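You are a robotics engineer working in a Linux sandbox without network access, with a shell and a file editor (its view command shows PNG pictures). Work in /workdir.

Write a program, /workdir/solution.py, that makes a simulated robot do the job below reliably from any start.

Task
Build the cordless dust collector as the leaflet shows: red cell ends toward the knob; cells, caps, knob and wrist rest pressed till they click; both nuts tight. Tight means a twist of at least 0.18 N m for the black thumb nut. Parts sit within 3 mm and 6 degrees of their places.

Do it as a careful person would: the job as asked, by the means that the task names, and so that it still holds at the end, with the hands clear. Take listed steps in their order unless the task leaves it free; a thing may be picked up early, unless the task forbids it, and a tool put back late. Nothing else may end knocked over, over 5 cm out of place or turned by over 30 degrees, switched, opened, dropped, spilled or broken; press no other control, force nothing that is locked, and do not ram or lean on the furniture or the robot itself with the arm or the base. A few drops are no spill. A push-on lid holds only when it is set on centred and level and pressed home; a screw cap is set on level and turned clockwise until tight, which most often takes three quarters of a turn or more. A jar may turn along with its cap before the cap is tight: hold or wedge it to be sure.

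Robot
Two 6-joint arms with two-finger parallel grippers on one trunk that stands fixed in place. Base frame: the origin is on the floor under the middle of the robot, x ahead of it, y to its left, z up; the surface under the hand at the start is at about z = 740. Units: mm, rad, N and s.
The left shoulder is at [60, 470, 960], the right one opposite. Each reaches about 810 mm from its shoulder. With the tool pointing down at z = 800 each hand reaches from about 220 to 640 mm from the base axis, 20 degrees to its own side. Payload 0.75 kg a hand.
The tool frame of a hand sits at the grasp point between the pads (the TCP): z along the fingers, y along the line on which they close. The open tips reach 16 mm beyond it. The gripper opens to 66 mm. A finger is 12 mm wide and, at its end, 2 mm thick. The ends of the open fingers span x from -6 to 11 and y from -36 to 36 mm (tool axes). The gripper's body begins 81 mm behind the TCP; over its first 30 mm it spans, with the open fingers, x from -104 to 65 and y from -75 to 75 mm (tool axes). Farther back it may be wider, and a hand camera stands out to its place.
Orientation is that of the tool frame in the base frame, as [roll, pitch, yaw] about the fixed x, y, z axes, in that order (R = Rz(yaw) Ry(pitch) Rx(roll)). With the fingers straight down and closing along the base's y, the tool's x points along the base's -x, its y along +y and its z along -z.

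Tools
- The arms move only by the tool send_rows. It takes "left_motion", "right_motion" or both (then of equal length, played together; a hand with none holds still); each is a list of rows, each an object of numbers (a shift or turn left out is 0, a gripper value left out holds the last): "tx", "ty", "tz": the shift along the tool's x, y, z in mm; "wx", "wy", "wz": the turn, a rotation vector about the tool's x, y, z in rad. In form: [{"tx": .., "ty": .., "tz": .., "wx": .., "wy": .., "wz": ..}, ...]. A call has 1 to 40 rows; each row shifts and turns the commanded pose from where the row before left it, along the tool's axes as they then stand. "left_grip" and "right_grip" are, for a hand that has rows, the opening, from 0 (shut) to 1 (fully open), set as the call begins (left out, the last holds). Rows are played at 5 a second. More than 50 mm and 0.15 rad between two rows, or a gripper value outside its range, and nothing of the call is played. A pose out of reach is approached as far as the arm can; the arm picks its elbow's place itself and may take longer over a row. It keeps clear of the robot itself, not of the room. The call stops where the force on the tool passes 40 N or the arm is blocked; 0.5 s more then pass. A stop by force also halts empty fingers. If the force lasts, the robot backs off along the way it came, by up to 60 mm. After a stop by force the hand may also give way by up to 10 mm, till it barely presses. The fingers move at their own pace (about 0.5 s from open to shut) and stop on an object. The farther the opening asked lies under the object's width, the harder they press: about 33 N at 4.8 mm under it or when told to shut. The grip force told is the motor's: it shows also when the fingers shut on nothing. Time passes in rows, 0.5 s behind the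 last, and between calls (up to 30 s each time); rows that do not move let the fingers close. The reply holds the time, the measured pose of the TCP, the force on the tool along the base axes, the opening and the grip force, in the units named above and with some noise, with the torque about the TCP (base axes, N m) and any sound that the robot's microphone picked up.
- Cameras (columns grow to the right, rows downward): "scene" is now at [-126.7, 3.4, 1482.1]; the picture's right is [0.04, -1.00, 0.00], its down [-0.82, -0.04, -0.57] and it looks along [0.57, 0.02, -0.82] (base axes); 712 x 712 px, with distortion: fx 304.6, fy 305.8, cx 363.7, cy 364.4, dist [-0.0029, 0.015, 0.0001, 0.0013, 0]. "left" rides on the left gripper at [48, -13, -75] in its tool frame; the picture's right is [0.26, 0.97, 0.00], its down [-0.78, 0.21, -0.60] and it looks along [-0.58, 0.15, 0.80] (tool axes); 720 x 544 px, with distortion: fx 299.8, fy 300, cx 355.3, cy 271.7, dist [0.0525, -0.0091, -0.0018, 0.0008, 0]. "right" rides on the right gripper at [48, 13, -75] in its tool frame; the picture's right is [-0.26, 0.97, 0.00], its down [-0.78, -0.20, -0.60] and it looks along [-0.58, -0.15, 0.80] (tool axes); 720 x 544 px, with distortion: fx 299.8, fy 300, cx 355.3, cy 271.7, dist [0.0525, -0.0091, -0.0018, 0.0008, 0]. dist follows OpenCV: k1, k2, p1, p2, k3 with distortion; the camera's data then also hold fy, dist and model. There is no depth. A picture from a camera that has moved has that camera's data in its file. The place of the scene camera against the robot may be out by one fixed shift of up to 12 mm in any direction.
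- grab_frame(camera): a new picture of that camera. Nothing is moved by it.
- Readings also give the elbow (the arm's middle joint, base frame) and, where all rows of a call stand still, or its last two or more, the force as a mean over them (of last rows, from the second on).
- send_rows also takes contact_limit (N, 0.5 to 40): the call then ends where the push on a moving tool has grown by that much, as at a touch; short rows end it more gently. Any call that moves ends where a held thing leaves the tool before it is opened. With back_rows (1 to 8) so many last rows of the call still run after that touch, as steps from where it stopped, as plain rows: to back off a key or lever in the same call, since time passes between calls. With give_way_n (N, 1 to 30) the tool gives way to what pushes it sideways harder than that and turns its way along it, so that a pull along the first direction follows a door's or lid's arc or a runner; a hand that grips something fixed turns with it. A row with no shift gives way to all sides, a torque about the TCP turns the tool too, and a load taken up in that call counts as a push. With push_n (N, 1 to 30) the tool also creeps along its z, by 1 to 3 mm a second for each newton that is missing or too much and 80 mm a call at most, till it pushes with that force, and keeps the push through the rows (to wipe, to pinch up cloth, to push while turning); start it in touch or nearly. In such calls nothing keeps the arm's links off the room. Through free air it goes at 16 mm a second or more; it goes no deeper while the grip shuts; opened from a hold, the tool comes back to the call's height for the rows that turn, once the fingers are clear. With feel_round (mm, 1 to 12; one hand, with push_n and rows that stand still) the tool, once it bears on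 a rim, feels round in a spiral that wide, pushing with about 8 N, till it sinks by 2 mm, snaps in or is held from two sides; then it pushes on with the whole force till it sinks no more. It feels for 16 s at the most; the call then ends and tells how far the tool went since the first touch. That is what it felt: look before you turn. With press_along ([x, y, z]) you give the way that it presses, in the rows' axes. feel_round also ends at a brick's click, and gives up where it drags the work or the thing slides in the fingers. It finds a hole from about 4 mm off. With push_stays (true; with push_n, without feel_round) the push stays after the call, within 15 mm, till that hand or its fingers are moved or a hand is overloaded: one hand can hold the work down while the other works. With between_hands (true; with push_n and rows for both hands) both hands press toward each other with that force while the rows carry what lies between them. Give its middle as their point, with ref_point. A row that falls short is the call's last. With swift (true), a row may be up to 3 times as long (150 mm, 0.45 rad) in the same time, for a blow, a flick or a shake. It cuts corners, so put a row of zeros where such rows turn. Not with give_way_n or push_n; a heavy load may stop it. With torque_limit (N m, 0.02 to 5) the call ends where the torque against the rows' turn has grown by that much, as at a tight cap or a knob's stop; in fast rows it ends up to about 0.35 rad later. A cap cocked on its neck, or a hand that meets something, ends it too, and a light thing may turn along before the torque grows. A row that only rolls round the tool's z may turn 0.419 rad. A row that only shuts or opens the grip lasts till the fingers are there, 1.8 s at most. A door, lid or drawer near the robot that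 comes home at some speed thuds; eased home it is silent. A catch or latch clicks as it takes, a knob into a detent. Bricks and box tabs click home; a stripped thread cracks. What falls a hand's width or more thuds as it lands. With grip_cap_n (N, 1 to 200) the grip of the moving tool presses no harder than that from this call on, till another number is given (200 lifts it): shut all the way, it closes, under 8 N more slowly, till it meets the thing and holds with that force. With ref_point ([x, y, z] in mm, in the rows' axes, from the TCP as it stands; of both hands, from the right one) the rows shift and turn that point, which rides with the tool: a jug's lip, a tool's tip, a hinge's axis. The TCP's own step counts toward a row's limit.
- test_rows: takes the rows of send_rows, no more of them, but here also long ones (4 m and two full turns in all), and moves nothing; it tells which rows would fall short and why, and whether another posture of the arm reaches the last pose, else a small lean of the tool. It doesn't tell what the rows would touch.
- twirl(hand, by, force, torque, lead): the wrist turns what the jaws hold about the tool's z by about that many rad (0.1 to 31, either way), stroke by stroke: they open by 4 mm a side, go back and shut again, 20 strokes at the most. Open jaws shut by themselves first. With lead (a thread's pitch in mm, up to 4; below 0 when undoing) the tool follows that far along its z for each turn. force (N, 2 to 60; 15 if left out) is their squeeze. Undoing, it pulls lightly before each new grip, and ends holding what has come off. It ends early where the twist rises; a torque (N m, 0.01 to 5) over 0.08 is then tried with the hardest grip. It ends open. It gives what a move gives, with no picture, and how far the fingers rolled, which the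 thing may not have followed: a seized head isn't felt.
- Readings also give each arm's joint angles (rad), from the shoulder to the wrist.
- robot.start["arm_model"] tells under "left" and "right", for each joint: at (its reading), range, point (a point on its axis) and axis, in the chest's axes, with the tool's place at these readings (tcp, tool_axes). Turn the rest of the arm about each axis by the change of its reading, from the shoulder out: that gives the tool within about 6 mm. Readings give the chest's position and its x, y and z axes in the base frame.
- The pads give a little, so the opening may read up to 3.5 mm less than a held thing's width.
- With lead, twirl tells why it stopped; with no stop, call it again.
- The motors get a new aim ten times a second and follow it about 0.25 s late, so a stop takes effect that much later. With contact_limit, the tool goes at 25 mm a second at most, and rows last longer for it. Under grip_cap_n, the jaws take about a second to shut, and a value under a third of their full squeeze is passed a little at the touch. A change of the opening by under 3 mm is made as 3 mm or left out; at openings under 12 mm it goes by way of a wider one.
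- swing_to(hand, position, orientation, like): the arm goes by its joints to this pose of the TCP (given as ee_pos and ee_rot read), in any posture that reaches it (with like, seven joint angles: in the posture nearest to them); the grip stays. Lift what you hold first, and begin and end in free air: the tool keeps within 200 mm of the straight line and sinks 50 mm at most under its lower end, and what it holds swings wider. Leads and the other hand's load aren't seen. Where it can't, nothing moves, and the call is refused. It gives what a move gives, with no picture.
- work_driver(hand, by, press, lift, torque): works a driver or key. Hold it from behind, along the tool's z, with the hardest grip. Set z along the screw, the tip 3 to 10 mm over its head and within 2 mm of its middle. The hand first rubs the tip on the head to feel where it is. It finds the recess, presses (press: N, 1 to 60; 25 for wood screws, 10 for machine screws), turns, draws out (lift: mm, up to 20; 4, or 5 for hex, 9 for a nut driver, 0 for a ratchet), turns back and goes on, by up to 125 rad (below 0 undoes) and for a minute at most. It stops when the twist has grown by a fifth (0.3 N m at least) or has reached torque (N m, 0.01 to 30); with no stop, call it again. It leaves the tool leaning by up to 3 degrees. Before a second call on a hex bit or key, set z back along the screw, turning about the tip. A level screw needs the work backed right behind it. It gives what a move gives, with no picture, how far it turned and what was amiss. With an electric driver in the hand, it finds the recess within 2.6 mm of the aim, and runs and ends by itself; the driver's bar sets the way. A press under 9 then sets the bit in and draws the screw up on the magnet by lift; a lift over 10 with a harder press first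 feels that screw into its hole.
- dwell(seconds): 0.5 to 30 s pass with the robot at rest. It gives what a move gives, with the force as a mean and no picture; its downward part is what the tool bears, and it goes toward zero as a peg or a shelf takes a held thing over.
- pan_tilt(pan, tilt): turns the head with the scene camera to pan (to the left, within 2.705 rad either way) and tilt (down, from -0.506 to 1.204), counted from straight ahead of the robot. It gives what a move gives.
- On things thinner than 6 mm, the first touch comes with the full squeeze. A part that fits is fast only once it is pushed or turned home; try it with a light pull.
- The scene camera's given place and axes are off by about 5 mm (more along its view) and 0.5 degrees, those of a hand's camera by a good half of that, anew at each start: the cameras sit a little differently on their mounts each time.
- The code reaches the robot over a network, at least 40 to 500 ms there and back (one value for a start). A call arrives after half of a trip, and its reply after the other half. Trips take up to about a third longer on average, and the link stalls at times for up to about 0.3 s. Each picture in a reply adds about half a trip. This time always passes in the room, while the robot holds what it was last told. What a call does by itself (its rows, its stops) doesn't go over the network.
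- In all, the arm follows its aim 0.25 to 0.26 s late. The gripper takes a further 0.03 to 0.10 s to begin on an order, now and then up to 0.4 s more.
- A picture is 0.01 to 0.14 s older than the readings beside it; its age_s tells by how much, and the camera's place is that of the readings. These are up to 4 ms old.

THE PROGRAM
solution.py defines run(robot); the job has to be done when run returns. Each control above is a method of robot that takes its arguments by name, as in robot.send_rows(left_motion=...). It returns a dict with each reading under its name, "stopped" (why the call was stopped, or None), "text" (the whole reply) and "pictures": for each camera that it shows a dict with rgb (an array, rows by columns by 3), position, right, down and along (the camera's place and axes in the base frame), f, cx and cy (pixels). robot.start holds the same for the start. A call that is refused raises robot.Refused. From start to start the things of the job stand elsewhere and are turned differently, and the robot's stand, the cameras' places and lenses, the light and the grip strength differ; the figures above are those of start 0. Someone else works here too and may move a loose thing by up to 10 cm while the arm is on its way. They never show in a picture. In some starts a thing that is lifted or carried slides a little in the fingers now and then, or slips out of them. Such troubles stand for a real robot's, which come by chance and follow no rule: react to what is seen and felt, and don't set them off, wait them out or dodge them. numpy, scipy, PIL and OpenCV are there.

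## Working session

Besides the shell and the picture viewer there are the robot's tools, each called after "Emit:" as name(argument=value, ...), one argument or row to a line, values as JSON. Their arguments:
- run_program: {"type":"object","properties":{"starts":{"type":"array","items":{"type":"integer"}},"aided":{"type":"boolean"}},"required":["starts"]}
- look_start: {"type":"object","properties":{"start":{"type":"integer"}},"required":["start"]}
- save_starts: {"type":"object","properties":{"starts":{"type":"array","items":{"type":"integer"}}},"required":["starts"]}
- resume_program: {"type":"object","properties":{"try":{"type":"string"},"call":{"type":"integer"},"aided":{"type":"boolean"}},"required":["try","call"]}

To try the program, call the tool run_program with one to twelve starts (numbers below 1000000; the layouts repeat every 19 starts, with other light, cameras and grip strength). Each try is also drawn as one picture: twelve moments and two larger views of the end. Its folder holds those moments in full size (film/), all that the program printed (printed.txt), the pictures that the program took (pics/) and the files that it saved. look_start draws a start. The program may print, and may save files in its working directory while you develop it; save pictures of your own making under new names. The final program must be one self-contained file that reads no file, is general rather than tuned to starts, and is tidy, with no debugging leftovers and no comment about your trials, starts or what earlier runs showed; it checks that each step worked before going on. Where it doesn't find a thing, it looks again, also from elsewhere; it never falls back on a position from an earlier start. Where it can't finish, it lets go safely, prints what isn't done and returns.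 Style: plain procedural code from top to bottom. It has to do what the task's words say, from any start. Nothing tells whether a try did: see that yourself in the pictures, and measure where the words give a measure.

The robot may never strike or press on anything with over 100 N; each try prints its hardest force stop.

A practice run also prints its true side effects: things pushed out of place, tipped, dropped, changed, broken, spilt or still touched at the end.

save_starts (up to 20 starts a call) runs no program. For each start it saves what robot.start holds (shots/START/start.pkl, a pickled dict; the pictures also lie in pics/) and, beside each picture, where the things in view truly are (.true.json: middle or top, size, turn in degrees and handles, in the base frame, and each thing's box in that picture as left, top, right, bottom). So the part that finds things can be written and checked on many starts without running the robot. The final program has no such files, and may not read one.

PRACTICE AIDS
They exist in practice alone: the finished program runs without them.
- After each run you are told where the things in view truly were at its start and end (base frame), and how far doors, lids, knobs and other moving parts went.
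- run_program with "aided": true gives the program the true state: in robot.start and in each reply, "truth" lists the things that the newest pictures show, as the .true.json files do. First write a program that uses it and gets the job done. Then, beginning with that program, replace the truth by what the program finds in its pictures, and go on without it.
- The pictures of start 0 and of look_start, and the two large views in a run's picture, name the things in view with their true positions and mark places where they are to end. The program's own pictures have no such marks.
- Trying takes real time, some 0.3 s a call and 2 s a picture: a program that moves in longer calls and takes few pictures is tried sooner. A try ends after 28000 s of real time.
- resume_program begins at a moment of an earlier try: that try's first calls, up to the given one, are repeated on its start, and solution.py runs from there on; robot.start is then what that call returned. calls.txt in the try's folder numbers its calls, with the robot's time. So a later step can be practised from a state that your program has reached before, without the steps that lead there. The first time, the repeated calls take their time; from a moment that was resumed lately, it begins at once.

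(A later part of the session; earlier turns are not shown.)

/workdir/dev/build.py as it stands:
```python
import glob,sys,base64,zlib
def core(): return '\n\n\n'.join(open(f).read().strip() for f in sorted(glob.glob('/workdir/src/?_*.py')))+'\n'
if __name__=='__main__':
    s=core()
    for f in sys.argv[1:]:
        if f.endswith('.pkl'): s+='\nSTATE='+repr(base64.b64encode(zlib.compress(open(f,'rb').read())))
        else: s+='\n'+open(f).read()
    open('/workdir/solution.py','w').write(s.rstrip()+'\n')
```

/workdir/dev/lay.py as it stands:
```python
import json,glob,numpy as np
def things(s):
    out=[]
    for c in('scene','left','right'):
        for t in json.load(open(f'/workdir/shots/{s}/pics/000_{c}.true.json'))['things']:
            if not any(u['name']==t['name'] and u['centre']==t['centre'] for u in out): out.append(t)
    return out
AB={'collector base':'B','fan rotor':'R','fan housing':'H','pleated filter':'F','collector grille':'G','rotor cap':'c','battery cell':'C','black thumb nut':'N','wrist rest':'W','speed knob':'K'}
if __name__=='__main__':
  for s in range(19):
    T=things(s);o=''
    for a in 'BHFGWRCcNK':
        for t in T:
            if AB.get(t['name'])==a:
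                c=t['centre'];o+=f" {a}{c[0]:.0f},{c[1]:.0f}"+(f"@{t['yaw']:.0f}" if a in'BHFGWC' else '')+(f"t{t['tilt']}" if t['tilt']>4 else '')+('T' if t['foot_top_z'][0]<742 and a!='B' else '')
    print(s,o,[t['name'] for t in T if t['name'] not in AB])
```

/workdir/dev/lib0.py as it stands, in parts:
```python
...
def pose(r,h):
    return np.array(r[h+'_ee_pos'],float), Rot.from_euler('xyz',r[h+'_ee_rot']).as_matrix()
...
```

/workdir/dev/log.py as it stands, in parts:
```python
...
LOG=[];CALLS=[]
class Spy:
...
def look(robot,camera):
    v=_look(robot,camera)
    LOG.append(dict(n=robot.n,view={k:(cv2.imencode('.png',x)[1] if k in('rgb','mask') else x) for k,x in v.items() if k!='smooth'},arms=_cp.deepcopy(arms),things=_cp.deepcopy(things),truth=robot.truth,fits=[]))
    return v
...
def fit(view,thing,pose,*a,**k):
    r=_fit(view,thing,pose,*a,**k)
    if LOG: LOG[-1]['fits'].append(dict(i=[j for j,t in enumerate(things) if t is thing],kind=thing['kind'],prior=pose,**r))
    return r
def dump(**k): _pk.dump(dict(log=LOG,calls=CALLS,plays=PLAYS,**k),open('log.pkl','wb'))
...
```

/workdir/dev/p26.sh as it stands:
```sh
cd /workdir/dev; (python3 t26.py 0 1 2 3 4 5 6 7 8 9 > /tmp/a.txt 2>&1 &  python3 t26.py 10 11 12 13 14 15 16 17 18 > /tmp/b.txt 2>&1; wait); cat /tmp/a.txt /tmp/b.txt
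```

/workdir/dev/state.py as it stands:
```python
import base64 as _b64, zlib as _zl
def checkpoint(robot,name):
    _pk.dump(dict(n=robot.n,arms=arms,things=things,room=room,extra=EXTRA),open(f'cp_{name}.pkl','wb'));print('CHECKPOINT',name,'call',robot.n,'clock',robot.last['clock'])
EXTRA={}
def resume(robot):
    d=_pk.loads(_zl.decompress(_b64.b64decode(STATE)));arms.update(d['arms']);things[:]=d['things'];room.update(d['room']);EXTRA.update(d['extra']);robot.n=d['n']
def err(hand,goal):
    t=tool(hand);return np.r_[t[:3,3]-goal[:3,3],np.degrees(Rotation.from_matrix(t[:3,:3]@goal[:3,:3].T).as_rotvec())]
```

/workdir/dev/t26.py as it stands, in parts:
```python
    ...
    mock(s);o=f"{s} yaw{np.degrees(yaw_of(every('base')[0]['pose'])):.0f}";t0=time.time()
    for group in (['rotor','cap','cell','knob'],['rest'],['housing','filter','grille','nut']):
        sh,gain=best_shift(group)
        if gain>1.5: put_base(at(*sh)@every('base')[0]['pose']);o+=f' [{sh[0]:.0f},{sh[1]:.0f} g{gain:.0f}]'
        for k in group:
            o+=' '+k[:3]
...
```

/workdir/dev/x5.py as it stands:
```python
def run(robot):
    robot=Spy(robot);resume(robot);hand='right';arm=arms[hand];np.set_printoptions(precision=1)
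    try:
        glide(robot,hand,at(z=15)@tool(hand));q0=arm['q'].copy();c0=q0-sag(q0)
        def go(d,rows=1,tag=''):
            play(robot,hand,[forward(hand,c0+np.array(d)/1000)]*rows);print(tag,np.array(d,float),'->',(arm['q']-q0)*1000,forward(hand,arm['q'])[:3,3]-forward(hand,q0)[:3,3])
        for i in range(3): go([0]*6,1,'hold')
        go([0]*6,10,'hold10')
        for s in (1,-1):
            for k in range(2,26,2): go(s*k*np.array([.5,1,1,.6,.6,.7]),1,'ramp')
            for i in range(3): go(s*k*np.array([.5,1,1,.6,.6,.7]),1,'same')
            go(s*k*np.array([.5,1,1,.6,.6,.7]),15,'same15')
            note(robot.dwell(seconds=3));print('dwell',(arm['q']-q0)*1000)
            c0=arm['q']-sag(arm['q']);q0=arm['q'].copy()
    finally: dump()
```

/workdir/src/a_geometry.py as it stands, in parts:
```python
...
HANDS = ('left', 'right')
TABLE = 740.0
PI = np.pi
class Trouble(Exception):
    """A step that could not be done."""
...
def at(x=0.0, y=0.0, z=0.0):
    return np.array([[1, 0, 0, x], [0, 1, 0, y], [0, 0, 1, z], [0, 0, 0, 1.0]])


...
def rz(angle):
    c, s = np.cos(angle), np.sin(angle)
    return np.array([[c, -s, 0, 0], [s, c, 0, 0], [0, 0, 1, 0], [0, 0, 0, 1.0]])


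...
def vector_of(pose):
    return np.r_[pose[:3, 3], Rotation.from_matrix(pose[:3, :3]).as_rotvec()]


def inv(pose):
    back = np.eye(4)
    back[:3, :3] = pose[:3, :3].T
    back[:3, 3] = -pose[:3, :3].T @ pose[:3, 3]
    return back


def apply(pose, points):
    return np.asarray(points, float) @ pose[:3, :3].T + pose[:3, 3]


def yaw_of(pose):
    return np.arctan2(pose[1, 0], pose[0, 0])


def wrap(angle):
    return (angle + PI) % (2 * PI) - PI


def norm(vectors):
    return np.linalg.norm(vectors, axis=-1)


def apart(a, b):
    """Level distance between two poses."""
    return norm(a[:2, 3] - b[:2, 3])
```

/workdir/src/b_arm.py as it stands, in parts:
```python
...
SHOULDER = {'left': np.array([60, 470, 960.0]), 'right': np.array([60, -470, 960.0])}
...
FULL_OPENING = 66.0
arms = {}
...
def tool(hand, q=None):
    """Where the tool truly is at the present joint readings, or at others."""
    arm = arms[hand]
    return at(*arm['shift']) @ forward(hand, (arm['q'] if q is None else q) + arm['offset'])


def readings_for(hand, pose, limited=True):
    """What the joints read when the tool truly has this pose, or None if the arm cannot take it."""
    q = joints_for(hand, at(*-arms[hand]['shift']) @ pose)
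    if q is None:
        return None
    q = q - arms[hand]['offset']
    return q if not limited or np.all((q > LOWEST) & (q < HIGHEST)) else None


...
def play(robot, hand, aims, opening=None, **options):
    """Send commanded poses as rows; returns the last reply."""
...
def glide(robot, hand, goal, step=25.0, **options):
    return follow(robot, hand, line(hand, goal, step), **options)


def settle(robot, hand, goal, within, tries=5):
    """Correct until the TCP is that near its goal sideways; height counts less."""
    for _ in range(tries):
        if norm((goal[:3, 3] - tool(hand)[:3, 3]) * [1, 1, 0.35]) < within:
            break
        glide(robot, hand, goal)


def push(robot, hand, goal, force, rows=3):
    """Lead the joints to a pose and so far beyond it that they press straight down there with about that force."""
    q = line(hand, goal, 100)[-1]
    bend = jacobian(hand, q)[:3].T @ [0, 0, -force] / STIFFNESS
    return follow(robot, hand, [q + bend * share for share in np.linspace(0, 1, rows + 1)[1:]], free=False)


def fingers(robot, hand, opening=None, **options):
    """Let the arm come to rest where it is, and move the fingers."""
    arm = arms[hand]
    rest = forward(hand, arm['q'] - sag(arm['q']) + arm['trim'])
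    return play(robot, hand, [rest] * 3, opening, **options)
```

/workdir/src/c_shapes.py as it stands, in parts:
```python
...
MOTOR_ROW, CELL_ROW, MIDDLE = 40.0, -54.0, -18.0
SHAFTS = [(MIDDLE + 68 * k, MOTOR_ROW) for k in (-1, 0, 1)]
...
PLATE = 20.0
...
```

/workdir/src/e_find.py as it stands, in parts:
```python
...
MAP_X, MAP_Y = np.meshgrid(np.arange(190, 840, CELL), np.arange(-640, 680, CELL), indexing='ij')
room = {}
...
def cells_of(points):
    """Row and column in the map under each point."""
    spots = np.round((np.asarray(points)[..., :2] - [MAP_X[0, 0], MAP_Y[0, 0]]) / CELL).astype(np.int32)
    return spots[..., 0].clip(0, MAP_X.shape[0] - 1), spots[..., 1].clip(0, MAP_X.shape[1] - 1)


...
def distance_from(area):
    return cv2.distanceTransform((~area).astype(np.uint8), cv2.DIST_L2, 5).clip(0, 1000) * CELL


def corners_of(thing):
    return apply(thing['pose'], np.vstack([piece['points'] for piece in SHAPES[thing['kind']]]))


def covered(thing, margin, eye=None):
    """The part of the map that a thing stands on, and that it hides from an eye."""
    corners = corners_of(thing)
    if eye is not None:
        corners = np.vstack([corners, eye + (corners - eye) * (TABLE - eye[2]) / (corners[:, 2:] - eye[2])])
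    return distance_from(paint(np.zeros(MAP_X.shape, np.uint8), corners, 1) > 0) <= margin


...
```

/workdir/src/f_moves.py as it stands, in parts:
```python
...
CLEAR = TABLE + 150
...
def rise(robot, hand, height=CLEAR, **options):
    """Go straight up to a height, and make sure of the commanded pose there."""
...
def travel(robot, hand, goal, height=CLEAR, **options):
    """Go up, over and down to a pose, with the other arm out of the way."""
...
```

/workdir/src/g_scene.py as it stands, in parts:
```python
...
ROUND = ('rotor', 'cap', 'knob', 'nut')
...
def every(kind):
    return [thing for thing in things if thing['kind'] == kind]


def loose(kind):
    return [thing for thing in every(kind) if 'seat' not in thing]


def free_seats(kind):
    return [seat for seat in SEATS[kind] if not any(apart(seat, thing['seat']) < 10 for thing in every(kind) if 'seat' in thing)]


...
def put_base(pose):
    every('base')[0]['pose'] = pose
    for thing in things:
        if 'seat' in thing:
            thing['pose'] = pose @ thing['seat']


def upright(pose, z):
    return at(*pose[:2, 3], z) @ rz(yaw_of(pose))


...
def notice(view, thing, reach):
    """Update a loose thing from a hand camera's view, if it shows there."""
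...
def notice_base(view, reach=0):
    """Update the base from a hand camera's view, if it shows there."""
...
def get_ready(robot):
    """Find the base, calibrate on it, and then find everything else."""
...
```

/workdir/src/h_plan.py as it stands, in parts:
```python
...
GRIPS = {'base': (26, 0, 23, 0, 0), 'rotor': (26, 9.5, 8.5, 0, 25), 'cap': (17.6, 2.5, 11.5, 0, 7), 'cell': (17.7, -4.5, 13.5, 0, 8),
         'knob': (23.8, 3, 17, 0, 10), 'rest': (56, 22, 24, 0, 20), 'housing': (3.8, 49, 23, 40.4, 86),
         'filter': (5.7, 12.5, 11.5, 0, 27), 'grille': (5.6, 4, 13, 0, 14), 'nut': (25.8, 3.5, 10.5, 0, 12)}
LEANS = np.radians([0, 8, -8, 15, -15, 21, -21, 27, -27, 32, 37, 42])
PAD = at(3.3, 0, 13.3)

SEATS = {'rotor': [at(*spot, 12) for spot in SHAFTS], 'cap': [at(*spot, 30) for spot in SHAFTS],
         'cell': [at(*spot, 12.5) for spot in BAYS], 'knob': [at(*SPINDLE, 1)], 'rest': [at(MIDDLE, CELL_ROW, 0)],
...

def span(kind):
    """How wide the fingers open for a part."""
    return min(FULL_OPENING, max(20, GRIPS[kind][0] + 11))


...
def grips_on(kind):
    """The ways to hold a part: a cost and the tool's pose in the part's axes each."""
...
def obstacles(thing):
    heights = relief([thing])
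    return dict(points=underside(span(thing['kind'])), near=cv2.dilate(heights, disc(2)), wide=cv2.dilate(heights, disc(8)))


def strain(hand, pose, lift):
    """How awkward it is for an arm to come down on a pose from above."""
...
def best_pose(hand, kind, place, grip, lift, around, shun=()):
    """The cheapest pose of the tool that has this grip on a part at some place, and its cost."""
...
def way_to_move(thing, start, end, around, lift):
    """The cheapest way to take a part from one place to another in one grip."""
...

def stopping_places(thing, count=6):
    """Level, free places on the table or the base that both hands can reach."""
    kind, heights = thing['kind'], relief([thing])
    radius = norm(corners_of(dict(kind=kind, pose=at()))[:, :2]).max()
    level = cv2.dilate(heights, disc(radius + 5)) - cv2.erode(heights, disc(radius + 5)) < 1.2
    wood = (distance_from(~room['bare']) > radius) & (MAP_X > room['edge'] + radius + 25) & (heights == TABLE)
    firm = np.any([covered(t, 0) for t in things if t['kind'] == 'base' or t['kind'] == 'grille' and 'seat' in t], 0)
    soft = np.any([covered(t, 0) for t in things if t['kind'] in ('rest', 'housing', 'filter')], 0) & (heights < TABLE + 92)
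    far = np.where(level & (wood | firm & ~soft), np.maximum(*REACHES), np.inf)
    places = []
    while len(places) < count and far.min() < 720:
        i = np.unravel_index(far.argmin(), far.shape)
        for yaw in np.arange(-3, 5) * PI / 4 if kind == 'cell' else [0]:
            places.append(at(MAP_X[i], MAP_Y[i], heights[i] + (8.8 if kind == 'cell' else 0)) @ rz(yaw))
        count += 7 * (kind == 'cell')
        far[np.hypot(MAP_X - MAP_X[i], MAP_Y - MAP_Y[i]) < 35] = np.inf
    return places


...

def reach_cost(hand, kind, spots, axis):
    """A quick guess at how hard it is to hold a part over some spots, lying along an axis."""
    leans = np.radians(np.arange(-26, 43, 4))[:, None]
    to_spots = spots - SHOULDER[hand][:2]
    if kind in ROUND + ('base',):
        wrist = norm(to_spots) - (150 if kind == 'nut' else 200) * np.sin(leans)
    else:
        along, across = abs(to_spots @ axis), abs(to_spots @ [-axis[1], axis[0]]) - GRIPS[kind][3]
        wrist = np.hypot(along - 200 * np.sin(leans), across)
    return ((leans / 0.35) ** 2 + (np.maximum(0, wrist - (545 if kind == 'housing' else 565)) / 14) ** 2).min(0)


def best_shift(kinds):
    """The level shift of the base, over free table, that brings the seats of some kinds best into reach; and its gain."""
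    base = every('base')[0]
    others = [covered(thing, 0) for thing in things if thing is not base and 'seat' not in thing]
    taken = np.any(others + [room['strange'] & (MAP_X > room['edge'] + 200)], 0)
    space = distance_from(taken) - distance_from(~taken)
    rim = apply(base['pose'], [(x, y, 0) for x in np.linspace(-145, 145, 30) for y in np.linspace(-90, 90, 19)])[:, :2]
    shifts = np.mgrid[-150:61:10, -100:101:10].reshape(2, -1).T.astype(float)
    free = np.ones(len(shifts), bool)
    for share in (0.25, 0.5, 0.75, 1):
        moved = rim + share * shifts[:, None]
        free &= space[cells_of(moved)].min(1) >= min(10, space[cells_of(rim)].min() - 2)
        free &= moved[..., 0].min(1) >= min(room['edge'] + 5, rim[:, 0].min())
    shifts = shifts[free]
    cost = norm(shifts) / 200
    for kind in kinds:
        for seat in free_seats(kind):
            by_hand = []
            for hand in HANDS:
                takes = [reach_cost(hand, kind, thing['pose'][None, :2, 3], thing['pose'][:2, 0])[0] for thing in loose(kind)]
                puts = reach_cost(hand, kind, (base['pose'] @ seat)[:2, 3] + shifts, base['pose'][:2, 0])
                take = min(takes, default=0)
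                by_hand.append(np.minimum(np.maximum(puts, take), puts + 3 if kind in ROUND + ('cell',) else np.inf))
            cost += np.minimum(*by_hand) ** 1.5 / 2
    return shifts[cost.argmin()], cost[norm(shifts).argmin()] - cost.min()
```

```bash
cd /workdir && python3 - <<'EOF'
import re
p='/workdir/src/h_plan.py';s=open(p).read()
a=s.index('def stopping_places');b=s.index('def reach_cost')
s=s[:a]+'''def stops_for(thing):
    """Free places on the base where a small part can be set down to be gripped anew."""
    places = [every('base')[0]['pose'] @ stop for stop in STOPS.get(thing['kind'], ())]
    return [place for place in places if all(apart(place, other['pose']) > 62 for other in loose(thing['kind']))]


def next_move(kind):
    """The move toward the hardest free seat of a kind: straight there, or to a stop on the way."""
    base, mouth, options = every('base')[0]['pose'], GRIPS[kind][4], []
    parts = [(thing, obstacles(thing)) for thing in loose(kind)]
    for seat in free_seats(kind):
        ways = [dict(way_to_move(thing, thing['pose'], base @ seat, around, mouth), seat=seat) for thing, around in parts]
        for thing, around in parts:
            extra = 2 + 3 * thing.get('stops', 0)
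            for place in stops_for(thing):
                least = min(way['cost'] for way in ways)
                first = way_to_move(thing, thing['pose'], place, around, 10) if least > extra else dict(cost=np.inf)
                if first['cost'] + extra < least:
                    second = way_to_move(thing, place, base @ seat, around, mouth)
                    ways.append(dict(first, seat=None, cost=max(first['cost'], second['cost']) + extra))
        options.append(min(ways, key=lambda way: way['cost']))
    return max(options, key=lambda way: way['cost'])


'''+s[b:]
s=s.replace('''

def span(kind):''','''STOPS = dict.fromkeys(('rotor', 'cap', 'knob'), [at(x, y) for x, y in ((100, -5), (16, -8), (-52, -8), (-112, -2))])
STOPS.update(cell=[at(x, -16, 8.8) for x in (100, 45, -25, -92)],
             nut=[at(126, 5), at(MIDDLE - 60, MOTOR_ROW, 73.6), at(MIDDLE + 60, MOTOR_ROW, 73.6)])


def span(kind):''',1)
a=s.index('def best_shift')
s=s[:a]+'''def seats_cost(kinds, shifts):
    """How hard the free seats of some kinds are to serve, with the base shifted by each of these."""
    base, cost = every('base')[0]['pose'], np.zeros(len(shifts))
    for kind in kinds:
        for seat in free_seats(kind):
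            by_hand = []
            for hand in HANDS:
                takes = [reach_cost(hand, kind, thing['pose'][None, :2, 3], thing['pose'][:2, 0])[0] for thing in loose(kind)]
                puts = reach_cost(hand, kind, (base @ seat)[:2, 3] + shifts, base[:2, 0])
                by_hand.append(np.minimum(np.maximum(puts, min(takes, default=0)), puts + 2.5 if kind in STOPS else np.inf))
            cost += np.minimum(*by_hand) ** 1.5 / 2
    return cost


def best_shift(kinds, later):
    """The shift of the base over free table that brings the next seats, and the later ones, best into reach; and its gain."""
    base = every('base')[0]
    others = [covered(thing, 0) for thing in things if thing is not base and 'seat' not in thing]
    taken = np.any(others + [room['strange'] & (MAP_X > room['edge'] + 200)], 0)
    space = distance_from(taken) - distance_from(~taken)
    rim = apply(base['pose'], [(x, y, 0) for x in np.linspace(-145, 145, 30) for y in np.linspace(-90, 90, 19)])[:, :2]
    shifts = np.mgrid[-150:61:10, -140:141:10].reshape(2, -1).T.astype(float)
    for share in (1, 0.75, 0.5, 0.25):
        moved = rim + share * shifts[:, None]
        shifts = shifts[(space[cells_of(moved)].min(1) >= min(12, space[cells_of(rim)].min() - 2))
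                        & (moved[..., 0].min(1) >= min(room['edge'] + 8, rim[:, 0].min()))]
    afterwards = seats_cost(later, shifts)
    cost = norm(shifts) / 100 + seats_cost(kinds, shifts) + np.minimum(afterwards, afterwards.min() + 4)
    return shifts[cost.argmin()], cost[norm(shifts).argmin()] - cost.min()
'''
s=s.replace("wrist = norm(to_spots) - (150 if kind == 'nut' else 200) * np.sin(leans)","wrist = norm(to_spots) - 200 * np.sin(leans)")
open(p,'w').write(s)
p='/workdir/dev/t26.py';s=open(p).read()
s=s.replace("""    for group in (['rotor','cap','cell','knob'],['rest'],['housing','filter','grille','nut']):
        sh,gain=best_shift(group)
        if gain>1.5""","""    for group,later in ((['rotor','cap','cell','knob','rest'],['housing','filter','grille','nut']),(['housing','filter','grille','nut'],[])):
        sh,gain=best_shift(group,later)
        if gain>2""")
open(p,'w').write(s)
EOF
bash dev/p26.sh
```

```text
0 yaw-88 [-100,-10 g6] rot r0> l0 r0> l0 r0> l0 cap r0> l0 r0> l0 r0 cel r21 r8 r0 kno r0 res r8 hou l0 fil l0 gri l0 nut r8> r8 r8(6)> l0 3s
1 yaw-6 [-30,-70 g15] rot r15 r8 r0 cap r15 r8 r0 cel r0 r0 r0 kno r15(25) res r0 hou l-8 fil l15 gri l-15 nut r21 r0 1s
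2 yaw-174 [-30,-50 g116] rot r21 r8 r0 cap r21 r8 r0 cel r-27(8)> l0(4) r0(26)> l0(24) r-21 kno r8 res r-27(4) hou l0 fil l-8 gri l-8 nut r27 r0 1s
3 yaw5 [-20,-80 g15] rot r15 r8 r27 cap r15 r8 r0 cel r0 r0 r0 kno r15 res r0 hou l0 fil l0 gri l0 nut r27 r0 1s
4 yaw-169 [-20,-70 g13] rot r8 r15 r21 cap r8 r0 r0 cel r27 r8 r0 kno r0 res r8 [0,70 g556] hou l32 fil XXX gri XXX nut r32 r0 1s
5 yaw7 [-40,-80 g23] rot r0> l0 r21 r32 cap r8> l0 r21 r15 cel r-21 r-8 r0 kno r37(5) res r8 hou l0 fil l0 gri l0 nut r15> l8 r8 2s
6 yaw-86 [-100,0 g6] rot r15> l0 r15> l0 r42(7)> l0 cap r15> l0 r15> l0 r15> l0 cel l32 r32 r15 kno r0 res r-21 hou l0 fil l0 gri l0 nut r-8> l-8 r21 4s
7 yaw-89 [-70,0 g7] rot r15 r0 r8 cap r15 r0 r0 cel r0 r0 r0 kno r0 res r0 hou l15 fil l15 gri l15 nut r27 r0 0s
8 yaw-163 [-20,-20 g2] rot r15> l0 r27 r27 cap l27 r27 r15 cel l-21 r21(27)> l0(24) r21(28)> l0(24) kno r21 res l21 hou l0 fil l0 gri l0 nut r-8> l-8 r8 2s
9 yaw-175 [-20,-50 g12] rot r15 r0 r21 cap r8 r0 r0 cel r32 r15 r0 kno r0 res r-15 [0,80 g148] hou l-15 fil l-21 gri l-21 nut r37 r0 1s
10 yaw-1 [-50,-110 g31] rot r15 r8 r32 cap r15 r0 r0 cel r0 r0 r0 kno r15 res r0 [0,140 g64] hou l21 fil l8 gri l8 nut r21> l27 r15 1s
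11 yaw91 [-60,0 g28] rot r21 r15 r21 cap r21 r8 r8 cel r32(9)> l0(4) r-21 r-8 kno r8(4)> l8 res r15 hou l0 fil l0 gri l0 nut r0> l15 r0 1s
12 yaw4 rot r21 r8 r21 cap r21 r8 r0 cel r8 r0 r0 kno r21 res r0 hou l0 fil l8 gri l8 nut r32 r0 1s
13 yaw-90 [-120,-20 g12] rot r0> l0 r15> l0 r15> l0 cap r0> l0 r0> l0 r0> l0 cel r27 r8 r0 kno r0 res r8 hou l0 fil l0 gri l0 nut r8> r0 l0 3s
14 yaw-91 [-80,-10 g4] rot r27 r8 r0 cap r27 r8 r0 cel r15 r0 r0 kno r0 res r0 hou l0 fil l0 gri l0 nut r0> l8 r0 1s
15 yaw-90 [-110,0 g5] rot r8 r0 r0 cap r8 r0 r0 cel r0 r0 r0 kno r0 res r0 hou l8 fil l8 gri l8 nut r15 r0 0s
16 yaw-93 [-110,0 g8] rot r15 r0 r0 cap r15 r0 r0 cel r8 r0 r0 kno r0 res r0 hou l0 fil l0 gri l0 nut r27 r0 1s
17 yaw-24 [-40,0 g16] rot r21> l0 r21> l0 r21> l0 cap r15> l0 r15> l0 r15> l0 cel r-27 r-8 r0 kno r-21 res r-8 hou l0 fil l0 gri l0 nut r37(4) r32 4s
18 yaw90 [-80,-10 g8] rot r0 r21 r27 cap r0 r0 r0 cel r-15 r0 r0 kno r0> l0 res r0 hou l8 fil l8 gri l8 nut r15 r0 1s
```

```bash
cd /workdir && python3 - <<'EOF'
p='/workdir/src/h_plan.py';s=open(p).read()
s=s.replace("cost=max(first['cost'], second['cost']) + extra","cost=first['cost'] + second['cost'] + extra")
s=s.replace("""            extra = 2 + 3 * thing.get('stops', 0)""","""            extra = 2.5 + 3 * thing.get('stops', 0)""")
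s=s.replace("cell=[at(x, -16, 8.8) for x in (100, 45, -25, -92)]","cell=[at(x, -14, 8.8) for x in (100, 16, -52)]")
a=s.index('def reach_cost')
s=s[:a]+'''def level(pose):
    """A pose's place and direction on the table, as complex numbers."""
    return complex(*pose[:2, 3]), np.exp(1j * yaw_of(pose))


def reach_cost(hand, kind, spots, directions):
    """A quick guess at how hard it is to hold a part at these places and directions."""
    leans = np.radians(np.arange(-26, 43, 4))[:, None]
    way = (spots - complex(*SHOULDER[hand][:2])) / directions
    way = abs(way) if kind in ROUND + ('base',) else abs(way.real) + 1j * (abs(way.imag) - GRIPS[kind][3])
    stretch = np.maximum(0, abs(way - 200 * np.sin(leans)) - (545 if kind == 'housing' else 562))
    return ((leans / 0.35) ** 2 + (stretch / 14) ** 2).min(0)


def seats_cost(kinds, middles, directions):
    """How hard the free seats of some kinds are to serve, with the base at each of these places."""
    cost = np.zeros(len(middles))
    for kind in kinds:
        for seat in free_seats(kind):
            by_hand = []
            for hand in HANDS:
                take = min([reach_cost(hand, kind, *level(thing['pose']))[0] for thing in loose(kind)], default=0)
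                put = reach_cost(hand, kind, middles + directions * level(seat)[0], directions)
                by_hand.append(np.minimum(np.maximum(put, take), put + 2.5 if kind in STOPS else np.inf))
            cost += np.minimum(*by_hand) ** 1.5 / 2
    return cost


def best_drag(kinds, later):
    """How to drag the base over free table to bring seats into reach: the gain, the motor to hold, its shift, the turn.

    The base trails and turns behind the point that is pulled.
    """
    base = every('base')[0]
    taken = np.any([covered(thing, 0) for thing in things if thing is not base and 'seat' not in thing]
                   + [room['strange'] & (MAP_X > room['edge'] + 200)], 0)
    space = distance_from(taken) - distance_from(~taken)
    rim = np.r_[np.add.outer(np.linspace(-145, 145, 20), [-90j, 90j]).ravel(), np.add.outer(np.linspace(-90j, 90j, 13), [-145, 145]).ravel()]
    middle, direction = level(base['pose'])
    motor, x, y = np.mgrid[0:3, -150:61:10, -150:151:10].reshape(3, -1)
    shift, lever = x + 1j * y, np.array([complex(*spot) for spot in SHAFTS])[motor]
    held, turn, free = middle + direction * lever, np.zeros(len(motor)), np.ones(len(motor), bool)
    for share in np.linspace(0, 1, 7):
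        if share:
            turn += (np.conj(directions * lever) * shift).imag / 6 / (TRAIL ** 2 + abs(lever) ** 2)
        directions = direction * np.exp(1j * turn)
        middles = held + share * shift - directions * lever
        outline_then = middles[:, None] + directions[:, None] * rim
        gap, brink = space[cells_of(np.dstack([outline_then.real, outline_then.imag]))].min(1), outline_then.real.min(1)
        if not share:
            least_gap, least_brink = min(12, gap[0] - 2), min(room['edge'] + 8, brink[0] - 2)
        free &= (gap >= least_gap) & (brink >= least_brink)
    effort = np.min([np.maximum(*[reach_cost(hand, 'base', spots, 1) for spots in (held, held + shift)]) for hand in HANDS], 0)
    afterwards = seats_cost(later, middles, directions)
    cost = seats_cost(kinds, middles, directions) + np.minimum(afterwards, afterwards[free].min() + 4)
    total = np.where(free, cost + abs(shift) / 100 + effort, np.inf)
    i = total.argmin()
    return cost[abs(shift).argmin()] - total[i], motor[i], shift[i], turn[i]
'''
s=s.replace("PAD = at(3.3, 0, 13.3)\n","PAD = at(3.3, 0, 13.3)\nTRAIL = 120.0\n")
open(p,'w').write(s)
p='/workdir/dev/t26.py';s=open(p).read()
a=s.index("        sh,gain=best_shift");b=s.index("        for k in group")
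s=s[:a]+'''        for i in range(3):
            gain,m,sh,turn=best_drag(group,later)
            if gain<2: break
            h=every('base')[0]['pose']@at(*SHAFTS[m]);put_base(at(sh.real,sh.imag)@h@rz(turn)@inv(at(*SHAFTS[m])));o+=f' [m{m} {sh.real:.0f},{sh.imag:.0f} {np.degrees(turn):.0f}d g{gain:.0f}]'
'''+s[b:]
open(p,'w').write(s)
EOF
bash dev/p26.sh
```

```text
0 yaw-88 [m1 -90,0 7d g6] rot r8> l0 r0> l8 r21 cap r0> l8 r21 r8 cel r21 r8 r0 kno r0 res r8 hou l0 fil l0 gri l0 nut r8> r8 r8(7)> l0 3s
1 yaw-6 [m1 -40,-60 9d g15] rot r15 r8 r0 cap r15 r8 r0 cel r0 r0 r0 kno r15(25) res r0 hou l8 fil l15 gri l15 nut r27 r0 1s
2 yaw-174 [m2 -30,-60 4d g135] rot r21 r8 r0 cap r21 r8 r0 cel r8(5)> l8 r8(5)> l8 r8(5)> l8 kno r0 res r-21 hou l0 fil l-15 gri l-15 nut r27 r0 1s
3 yaw5 [m2 -20,-90 -11d g17] rot r15 r8 r27 cap r15 r8 r0 cel r0 r0 r0 kno r8 res r0 hou l0 fil l0 gri l0 nut r21 r0 1s
4 yaw-169 [m2 -10,-70 7d g14] rot r15 r15 r21 cap r15 r0 r0 cel r27 r8 r0 kno r0 res r8 [m2 -30,110 -19d g809] hou l-15 fil l-21 gri l-21 nut r27 r0 1s
5 yaw7 [m2 -40,-90 -8d g26] rot r0> l8 r21 r32 cap r32 r21 r15 cel r-15 r0 r0 kno r37(4) res r0 hou l0 fil l0 gri l0 nut r15> l15 r8 2s
6 yaw-86 [m2 -80,-10 -14d g4] [m0 -60,0 12d g5] rot r8> l0 r15> l0 r42(4) cap r8> l0 r8> l0 r15> l0 cel l32 r-27 r8 kno r0 res r21 hou l0 fil l0 gri l0 nut r27(5)> l0 r27(4)> l0 4s
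7 yaw-89 [m1 -60,0 4d g6] rot r15 r0 r8 cap r15 r0 r0 cel r0 r0 r0 kno r0 res r0 hou l15 fil l-15 gri l-15 nut r27 r0 1s
8 yaw-163 [m1 -40,-50 -10d g5] rot r27 r15 r27 cap l27 r15 r8 cel l-21 r42(32)> l8 r42(33)> l8 kno r21 res l21 hou l0 fil l0 gri l0 nut r8> l15 r0 2s
9 yaw-175 [m2 -10,-50 5d g13] [m0 -10,-30 -7d g2] rot r8 r0 r21 cap r8 r0 r0 cel r-27 r15 r0 kno r0 res r15 [m2 0,120 -20d g235] hou l15 fil l15 gri l-15 nut r27 r8 1s
10 yaw-1 [m2 -50,-50 -2d g31] rot r21 r8 r32 cap r21 r8 r0 cel r8 r0 r0 kno r-21 res r0 hou l42(6) fil l-27 gri l-27 nut r32 r0 1s
11 yaw91 [m1 -50,0 -3d g31] rot r21 r15 r21 cap r21 r8 r8 cel r8(5)> r-21 l15 r8 kno r8(7)> l15 res r15 hou l0 fil l0 gri l0 nut r32 r0 1s
12 yaw4 rot r21 r8 r21 cap r21 r8 r0 cel r8 r0 r0 kno r21 res r0 hou l0 fil l8 gri l8 nut r32 r0 1s
13 yaw-90 [m1 -110,0 8d g10] rot r0> l0 r15> l0 r27 cap r0> l0 r27 r15 cel r32 r15 r0 kno r0 res r15 hou l0 fil l0 gri l0 nut r15> l8 r15> l0 3s
14 yaw-91 [m1 -80,0 5d g4] rot r27 r15 r0 cap r27 r15 r0 cel r15 r0 r0 kno r0 res r0 hou l0 fil l0 gri l0 nut r0> l8 r0 1s
15 yaw-90 [m1 -90,10 8d g5] rot r8 r0 r0 cap r8 r0 r0 cel r0 r0 r0 kno r0 res r0 hou l8 fil l8 gri l8 nut r21 r0 1s
16 yaw-93 [m1 -110,0 7d g8] rot r15 r0 r0 cap r15 r0 r0 cel r8 r0 r0 kno r0 res r0 hou l0 fil l0 gri l0 nut r27 r0 1s
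17 yaw-24 [m0 -90,-80 27d g39] rot r27 r15 r21 cap r27 r15 r8 cel r-8 r0 r0 kno r21 res r0 hou l0 fil l0 gri l0 nut r8> l0 r8 1s
18 yaw90 [m1 -70,0 -4d g8] rot r8 r21 r27 cap r8 r0 r0 cel r-21 r0 r0 kno r8> l0 res r8 hou l0 fil l8 gri l8 nut r15 r0 1s
```

```bash
cd /workdir && cat > src/i_hands.py <<'EOF'
# ---------------------------------------------------------------- taking, carrying and seating parts

CLICKING = ('cap', 'cell', 'knob', 'rest')
HOVER = 45.0


def grasp(robot, hand, kind, pose):
    """From above, go down beside a part and shut the fingers on it."""
    arm = arms[hand]
    width, _, depth = GRIPS[kind][:3]
    above = at(z=depth + 4) @ pose
    glide(robot, hand, above, 15, opening=span(kind))
    settle(robot, hand, above, 1.5, 3)
    trim = arm['trim']
    glide(robot, hand, pose, 6)
    if height_over(hand, pose) < 5:
        settle(robot, hand, pose, 0.9, 2)
    if height_over(hand, pose) > 2.5:
        arm['trim'] = trim
        raise Trouble(f'the fingers did not get down beside the {kind}')
    fingers(robot, hand, 0)
    if not width - 4 < arm['opening'] < width + 2:
        raise Trouble(f'the fingers did not shut on the {kind}')


def let_go(robot, hand, kind):
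    fingers(robot, hand)
    fingers(robot, hand, span(kind))
    arms[hand]['holding'] = None
    rise(robot, hand, tool(hand)[2, 3] + HOVER)


def see_held(view, hand):
    """Update how a part sits in the fingers; tells whether it is there."""
    arm = arms[hand]
    thing = arm['holding']
    found = fit(view, thing, tool(hand) @ arm['hold'], [1, 1, 0.6, 0.015, 0.015, 0.04], (8, 5, 3, 2))
    thing['pose'] = found['pose']
    arm['hold'] = inv(tool(hand)) @ found['pose']
    return found['share'] > 0.5


def take(robot, way):
    """Go to a loose part, look at it, and lift it; tells whether the planned grip still suited."""
    hand, thing = way['hand'], way['thing']
    arm, kind = arms[hand], thing['kind']
    travel(robot, hand, at(z=HOVER) @ way['up'], opening=FULL_OPENING)
    view = look(robot, hand)
    if not notice(view, thing, 18):
        raise Trouble(f'the {kind} is not where it was')
    for other in things:
        if other['kind'] in SEATS and not other.get('seen') and apart(other['pose'], thing['pose']) < 100:
            notice(view, other, 12)
    _, pose = best_pose(hand, kind, thing['pose'], way['grip'], 40, obstacles(thing), thing.get('shun', ()))
    if pose is None or norm(vector_of(inv(way['up']) @ pose)[3:]) > 0.6:
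        return False
    grasp(robot, hand, kind, pose)
    aside = (inv(tool(hand)) @ pose)[1, 3]
    arm.update(holding=thing, hold=at(y=-aside) @ inv(tool(hand)) @ thing['pose'])
    glide(robot, hand, at(z=25) @ tool(hand), 8)
    if not see_held(look(robot, hand), hand):
        raise Trouble(f'the {kind} is not in the fingers')
    return True


def carry(robot, hand, goal):
    """Bring a held part to a pose of the tool, high enough to pass over the studs."""
    arm = arms[hand]
    hanging = tool(hand)[2, 3] - corners_of(arm['holding'])[:, 2].min()
    travel(robot, hand, goal, max(CLEAR, TABLE + PLATE + 102 + hanging))


def aim_at(robot, hand, seat):
    """Look at the held part and the base; gives the tool's pose that puts the part on a seat."""
    arm, view = arms[hand], look(robot, hand)
    kind = arm['holding']['kind']
    if not see_held(view, hand):
        raise Trouble(f'the {kind} is not in the fingers')
    if not notice_base(view) and not notice_base(view, 20):
        raise Trouble('the base is not where it was')
    place = every('base')[0]['pose'] @ seat
    turn = yaw_of(inv(place) @ tool(hand) @ arm['hold'])
    return place @ rz(turn if kind in ROUND else PI * np.round(turn / PI)) @ inv(arm['hold'])


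def enter(robot, hand, seat, mouth):
    """Start the held part into what takes it; gives the tool's pose with the part seated."""
    for attempt in range(8):
        goal = aim_at(robot, hand, seat)
        glide(robot, hand, at(z=mouth + 3) @ goal, 5)
        if attempt == 0:
            goal = aim_at(robot, hand, seat)
        settle(robot, hand, at(z=mouth + 2.5) @ goal, 0.6, 3)
        glide(robot, hand, at(z=mouth - 2) @ goal, 2.5, free=False)
        push(robot, hand, at(z=mouth - 2) @ goal, 6)
        if height_over(hand, goal) > mouth - 2.5 and attempt:
            down = tool(hand)[2, :3] * -1
            play(robot, hand, [arms[hand]['aim']] * 3, push_n=8, feel_round=3, press_along=down.tolist())
            goal = aim_at(robot, hand, seat)
        if height_over(hand, goal) < mouth - 2.5:
            return goal
        glide(robot, hand, at(z=mouth + 8) @ goal, 5)
        rise(robot, hand, 0)
    raise Trouble(f'the {arms[hand]["holding"]["kind"]} does not go in')


def lower(robot, hand, goal):
    """Go down in stages, so as not to press hard where the part sticks."""
    heard, before = '', np.inf
    while 1 < height_over(hand, goal) < before - 2:
        before = height_over(hand, goal)
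        heard += glide(robot, hand, at(z=max(before - 12, 0)) @ goal, 4, free=False)['text']
    return heard


def put(robot, way):
    """Carry the held part to its seat or its stop, and leave it there."""
    hand, thing, seat = way['hand'], way['thing'], way['seat']
    kind, base = thing['kind'], every('base')[0]
    if seat is None:
        stop = inv(base['pose']) @ way['end']
        carry(robot, hand, at(z=25) @ way['down'])
        goal = aim_at(robot, hand, stop)
        glide(robot, hand, at(z=6) @ goal, 8)
        settle(robot, hand, at(z=5) @ goal, 1.5, 2)
        glide(robot, hand, at(z=-1.5) @ goal, 2.5, free=False)
        thing.update(pose=upright(tool(hand) @ arms[hand]['hold'], way['end'][2, 3]), stops=thing.get('stops', 0) + 1, shun=[])
        let_go(robot, hand, kind)
        return
    mouth = GRIPS[kind][4]
    carry(robot, hand, at(z=mouth + 14) @ way['down'])
    goal = enter(robot, hand, seat, mouth)
    lower(robot, hand, goal)
    push(robot, hand, goal, 26 if kind in CLICKING else 4)
    fingers(robot, hand)
    goal = aim_at(robot, hand, seat)
    thing['seat'] = seat @ rz(yaw_of(inv(base['pose'] @ seat) @ thing['pose']) if kind in ROUND else 0)
    put_base(base['pose'])
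    let_go(robot, hand, kind)


def drag_base(robot, motor, shift, turn):
    """Hold a motor, or the hub of the rotor on it, and draw the base over the table."""
    base = every('base')[0]
    hub = at(*SHAFTS[motor], 2 if free_seats('rotor') else 21.5)
    start, around = base['pose'] @ hub, obstacles(dict(kind='base'))
    move = at(shift.real, shift.imag) @ start @ rz(turn) @ inv(start)
    ways = []
    for hand in HANDS:
        for cost, grip in grips_on('base'):
            take, pose = best_pose(hand, 'base', start, grip, 40, around)
            if pose is not None:
                ways.append((cost + take + strain(hand, move @ pose, 30), hand, pose))
    cost, hand, pose = min(ways, key=lambda way: way[0])
    travel(robot, hand, at(z=HOVER) @ pose, opening=FULL_OPENING)
    if not notice_base(look(robot, hand), 10):
        raise Trouble('the base is not where it was')
    pose = base['pose'] @ hub @ inv(start) @ pose
    grasp(robot, hand, 'base', pose)
    first, goal = tool(hand), at(z=0.5) @ move @ pose
    glide(robot, hand, goal, 10, free=False)
    lag = (goal - tool(hand))[:2, 3].clip(-25, 25)
    glide(robot, hand, at(*lag) @ goal, 10, free=False)
    put_base(at(*(tool(hand) - first)[:2, 3]) @ base['pose'] @ hub @ rz(turn) @ inv(hub))
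    let_go(robot, hand, 'base')
    if not notice_base(look(robot, hand), 25):
        raise Trouble('the base is not where it was')
EOF
cat > src/j_job.py <<'EOF'
# ---------------------------------------------------------------- the job

BELOW = ('rotor', 'cap', 'cell', 'knob', 'rest')
ABOVE = ('housing', 'filter', 'grille', 'nut')


def arrange(robot, kinds, later):
    for _ in range(3):
        gain, *drag = best_drag(kinds, later)
        if gain < 2:
            break
        drag_base(robot, *drag)


def install(robot, kind):
    for _ in range(12):
        if not free_seats(kind):
            return
        way = next_move(kind)
        if take(robot, way):
            put(robot, way)
EOF
python3 - <<'EOF'
p='/workdir/src/b_arm.py';s=open(p).read()
s=s.replace('''def readings_for(''','''def height_over(hand, pose):
    return tool(hand)[2, 3] - pose[2, 3]


def readings_for(''',1)
open(p,'w').write(s)
EOF
cat > dev/trace.py <<'EOF'
def _f(a): return '['+' '.join(f'{x:.1f}' for x in np.ravel(a))+']'
def _d(a,b): return _f(vector_of(inv(a)@b)*[1,1,1,57.3,57.3,57.3])
GOAL={}
def _wrap(name,after,before=None):
    f=globals()[name]
    def g(*a,**k):
        c=before(*a,**k) if before else None
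        r=f(*a,**k);after(r,c,*a,**k);return r
    globals()[name]=g
def _lastfit(): f=LOG[-1]['fits'][-1];return f"{f['share']:.2f}/{f['count']}"
def _nm(r,c,kind): print(f"PLAN {kind} cost {r['cost']:.1f}",*([r['hand'],'lean',round(np.degrees(np.arccos(-r['up'][2,2]))),_f(r['thing']['pose'][:2,3]),'->','stop' if r['seat'] is None else _f(r['seat'][:2,3])] if 'hand' in r else []))
_wrap('next_move',_nm)
_wrap('best_drag',lambda r,c,*a:print('DRAG?',np.round(r[0],1),r[1],r[2],np.degrees(r[3]).round(1)))
_wrap('drag_base',lambda r,c,robot,m,sh,t:print(' dragged',_f((every('base')[0]['pose']@at(*SHAFTS[m])-c@at(*SHAFTS[m]))[:2,3]),np.degrees(wrap(yaw_of(every('base')[0]['pose'])-yaw_of(c))).round(1)),lambda *a:every('base')[0]['pose'])
_wrap('notice',lambda r,c,v,t,reach:reach>12 and print(' notice',t['kind'],r,_lastfit(),_f(t['pose'][:3,3]-c[:3,3])),lambda v,t,reach:t['pose'])
_wrap('grasp',lambda r,c,robot,h,k,p:print(' grasp',robot.n,_f(err(h,p)),arms[h]['opening']))
def _sh(r,c,v,h): print('  held',_lastfit(),_d(c,arms[h]['hold']),end='' if inspect.stack()[2].function=='aim_at' else '\n')
import inspect
_wrap('see_held',_sh,lambda v,h:arms[h]['hold'])
_wrap('notice_base',lambda r,c,v,reach=0:print(' base',_lastfit(),_d(c,every('base')[0]['pose']),end='' if inspect.stack()[2].function=='aim_at' else '\n'),lambda v,reach=0:every('base')[0]['pose'])
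def _aa(r,c,robot,h,seat): GOAL[h]=r;print(' err',_f(err(h,r)))
_wrap('aim_at',_aa)
_wrap('push',lambda r,c,robot,h,g,f,**k:print(f'  push {f}',robot.n,_f(c),'->',_f(err(h,GOAL.get(h,g))[:3]),'F',_f(arms[h]['force'])),lambda robot,h,g,f,**k:err(h,GOAL.get(h,g))[:3])
_KEYS=('clock','left_','right_','left j','right j','chest','head')
def _pl(r,c,robot,h,*a,**k):
    t=[l for l in r['text'].split('\n') if l.strip() and not l.startswith(_KEYS)]
    if t: print('  TEXT',robot.n,' | '.join(t)[:330])
_wrap('play',_pl)
EOF
cat > dev/x8.py <<'EOF'
def run(robot):
    robot=Spy(robot)
    try:
        if 'STATE' in globals(): resume(robot)
        else: get_ready(robot);checkpoint(robot,'ready')
        for kinds,later in ((BELOW,ABOVE),(ABOVE,())):
            if all(len(free_seats(k))==len(SEATS[k]) for k in kinds): arrange(robot,kinds,later);checkpoint(robot,'arr'+kinds[0])
            for k in kinds:
                if free_seats(k): install(robot,k);checkpoint(robot,k)
    except Trouble as e: print('TROUBLE',robot.n,e)
    finally: dump()
EOF
python3 dev/build.py dev/log.py dev/state.py dev/trace.py runs/010_start0/cp_ready.pkl dev/x8.py
```

```text
(no output)
```

Emit:
resume_program(
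  try="010_start0",
  call=26,
)

```text
start 0: the program ran to its end; ended at 421 s after 265 calls; force stops 0; side effects: dust spinner0 is still touched; picture: runs/015_start0/film.png
truly, at the start (base frame, mm): collector base middle [431.0, 62.0, 793.0], turned -88.0 degrees; fan rotor middle [539.0, -160.0, 753.0], turned -90.0 degrees; fan rotor middle [538.0, -248.0, 753.0], turned -90.0 degrees; fan rotor middle [538.0, -336.0, 753.0], turned -90.0 degrees; fan housing middle [543.0, 372.0, 780.0], turned -88.0 degrees; pleated filter middle [431.0, 368.0, 764.0], turned -88.0 degrees; collector grille middle [323.0, 365.0, 760.0], turned -88.0 degrees; rotor cap middle [464.0, -140.0, 751.0], turned -90.0 degrees; rotor cap middle [464.0, -183.0, 751.0], turned -90.0 degrees; rotor cap middle [464.0, -226.0, 751.0], turned -90.0 degrees; battery cell middle [392.0, -160.0, 757.0], turned -90.0 degrees; battery cell middle [392.0, -248.0, 757.0], turned -90.0 degrees; battery cell middle [459.0, -413.0, 749.0], turned 8.0 degrees; black thumb nut middle [366.0, -366.0, 751.0], turned -24.0 degrees; black thumb nut middle [463.0, -313.0, 751.0], turned -90.0 degrees; wrist rest middle [303.0, -247.0, 767.0], turned -90.0 degrees
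truly, at the end (base frame, mm): collector base middle [347.0, 56.0, 798.0], turned -79.0 degrees; fan rotor middle [383.0, 82.0, 785.0], turned -53.0 degrees; fan rotor middle [370.0, 149.0, 783.0], turned -106.0 degrees; fan rotor middle [396.0, 16.0, 787.0], turned -54.0 degrees; fan housing middle [543.0, 372.0, 780.0], turned -88.0 degrees; pleated filter middle [431.0, 368.0, 764.0], turned -88.0 degrees; collector grille middle [323.0, 365.0, 760.0], turned -88.0 degrees; rotor cap middle [396.0, 15.0, 803.0], turned -70.0 degrees; rotor cap middle [383.0, 82.0, 802.0], turned -64.0 degrees; rotor cap middle [370.0, 149.0, 800.0], turned -111.0 degrees; battery cell middle [391.0, -160.0, 757.0], turned -90.0 degrees; battery cell middle [391.0, -248.0, 757.0], turned -90.0 degrees; black thumb nut middle [364.0, -366.0, 751.0], turned -24.0 degrees; black thumb nut middle [462.0, -313.0, 751.0], turned -90.0 degrees; wrist rest middle [302.0, -248.0, 767.0], turned -90.0 degrees; blue collector part tray middle [420.0, -248.0, 749.0], turned -90.0 degrees
0.6 -0.1 0.0 -0.0 -0.1] err [1.3 -2.5 20.7 -0.1 -0.3 0.0]
  held 1.00/17 [-0.1 -0.0 0.1 -0.0 0.0 0.1] base 0.92/138 [0.3 -0.1 -0.1 0.1 -0.1 -0.0] err [2.2 0.2 11.3 -0.0 -0.2 0.0]
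  push 6 241 [1.4 0.9 7.3] -> [1.3 0.7 7.2] F [7.1 10.4 12.2]
  held 1.00/17 [-0.0 -0.0 0.1 0.0 0.0 -0.0] base 0.92/145 [-0.5 -0.2 0.2 -0.1 0.1 0.1] err [0.3 1.0 15.6 -0.2 0.2 -0.0]
  push 6 249 [-0.1 2.2 8.2] -> [-0.1 0.1 7.4] F [-2.4 -4.5 7.7]
  STOP 250 send_rows stopped in row 3 (right hand): it sank and bears again, or is held from two sides; the commanded pose is now the measured one
  TEXT 250 the right tool went since the first touch: [-0.7, -1.7, -5.3] | stopped in row 3 (right hand): it sank and bears again, or is held from two sides; the commanded pose is now the measured one
  held 1.00/17 [-0.1 -0.0 0.1 -0.0 0.0 0.1] base 0.96/152 [0.1 0.3 0.1 0.0 0.0 -0.2] err [-0.5 -0.3 2.5 -0.6 0.1 0.0]
  TEXT 253 heard: snap
  push 26 253 [1.0 4.2 17.8] -> [-1.4 -1.3 0.7] F [3.7 7.2 15.4]
  held 1.00/17 [0.1 0.1 0.2 0.1 -0.0 0.0] base 0.93/154 [-0.1 -0.3 -0.1 -0.0 0.0 0.1] err [-0.8 -0.8 1.4 -0.5 -0.3 0.0]
PLAN cap cost 0.2 right lean 8 [461.8 -141.6] -> [50.0 40.0]
 notice cap True 1.00/25 [-0.1 0.0 0.2]
 grasp 265 [0.6 -0.4 0.3 -0.1 0.1 0.1] 16.9
  held 1.00/21 [-1.3 -1.3 -0.3 0.2 -0.0 0.0]
  held 1.00/22 [-0.1 -0.2 0.2 -0.1 -0.0 -0.1] base 0.91/262 [0.7 0.1 -0.2 0.1 0.1 -0.0] err [-1.2 1.3 21.6 0.3 -0.1 0.0]
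  held 1.00/23 [-0.0 -0.1 0.1 -0.0 -0.0 -0.2] base 0.92/260 [-0.7 -0.0 0.2 0.0 0.1 -0.0] err [-0.8 0.5 7.8 -0.0 0.1 0.0]
  push 6 277 [0.2 0.8 7.6] -> [0.0 0.4 7.5] F [-2.6 -2.0 10.1]
  held 1.00/22 [-0.1 -0.0 0.1 -0.1 -0.0 -0.1] base 0.91/258 [0.4 -0.2 0.1 0.0 -0.1 0.1] err [-0.6 2.0 16.2 -0.2 0.4 0.0]
  push 6 285 [1.4 1.2 7.3] -> [1.4 1.0 7.3] F [1.5 2.6 9.5]
  STOP 286 send_rows stopped in row 3 (right hand): it sank and bears again, or is held from two sides; the commanded pose is now the measured one
  TEXT 286 the right tool went since the first touch: [-1.5, -0.3, -5.3] | stopped in row 3 (right hand): it sank and bears again, or is held from two sides; the commanded pose is now the measured one
  held 0.76/16 [0.3 -0.2 -0.1 -0.1 -0.0 0.1] base 0.91/248 [-0.2 0.0 0.2 -0.0 0.1 -0.1] err [0.4 1.5 2.6 -0.2 -0.5 -0.0]
  TEXT 289 heard: snap
  push 26 289 [2.0 4.8 13.5] -> [-0.8 -2.4 -2.3] F [6.0 9.6 19.7]
  held 0.70/14 [0.5 1.0 0.8 -0.2 0.0 0.1] base 0.61/168 [0.0 -0.0 -0.2 -0.1 -0.1 0.0] base 0.62/174 [-2.8 0.5 0.0 0.0 0.0 0.0]TROUBLE 291 the base is not where it was
```

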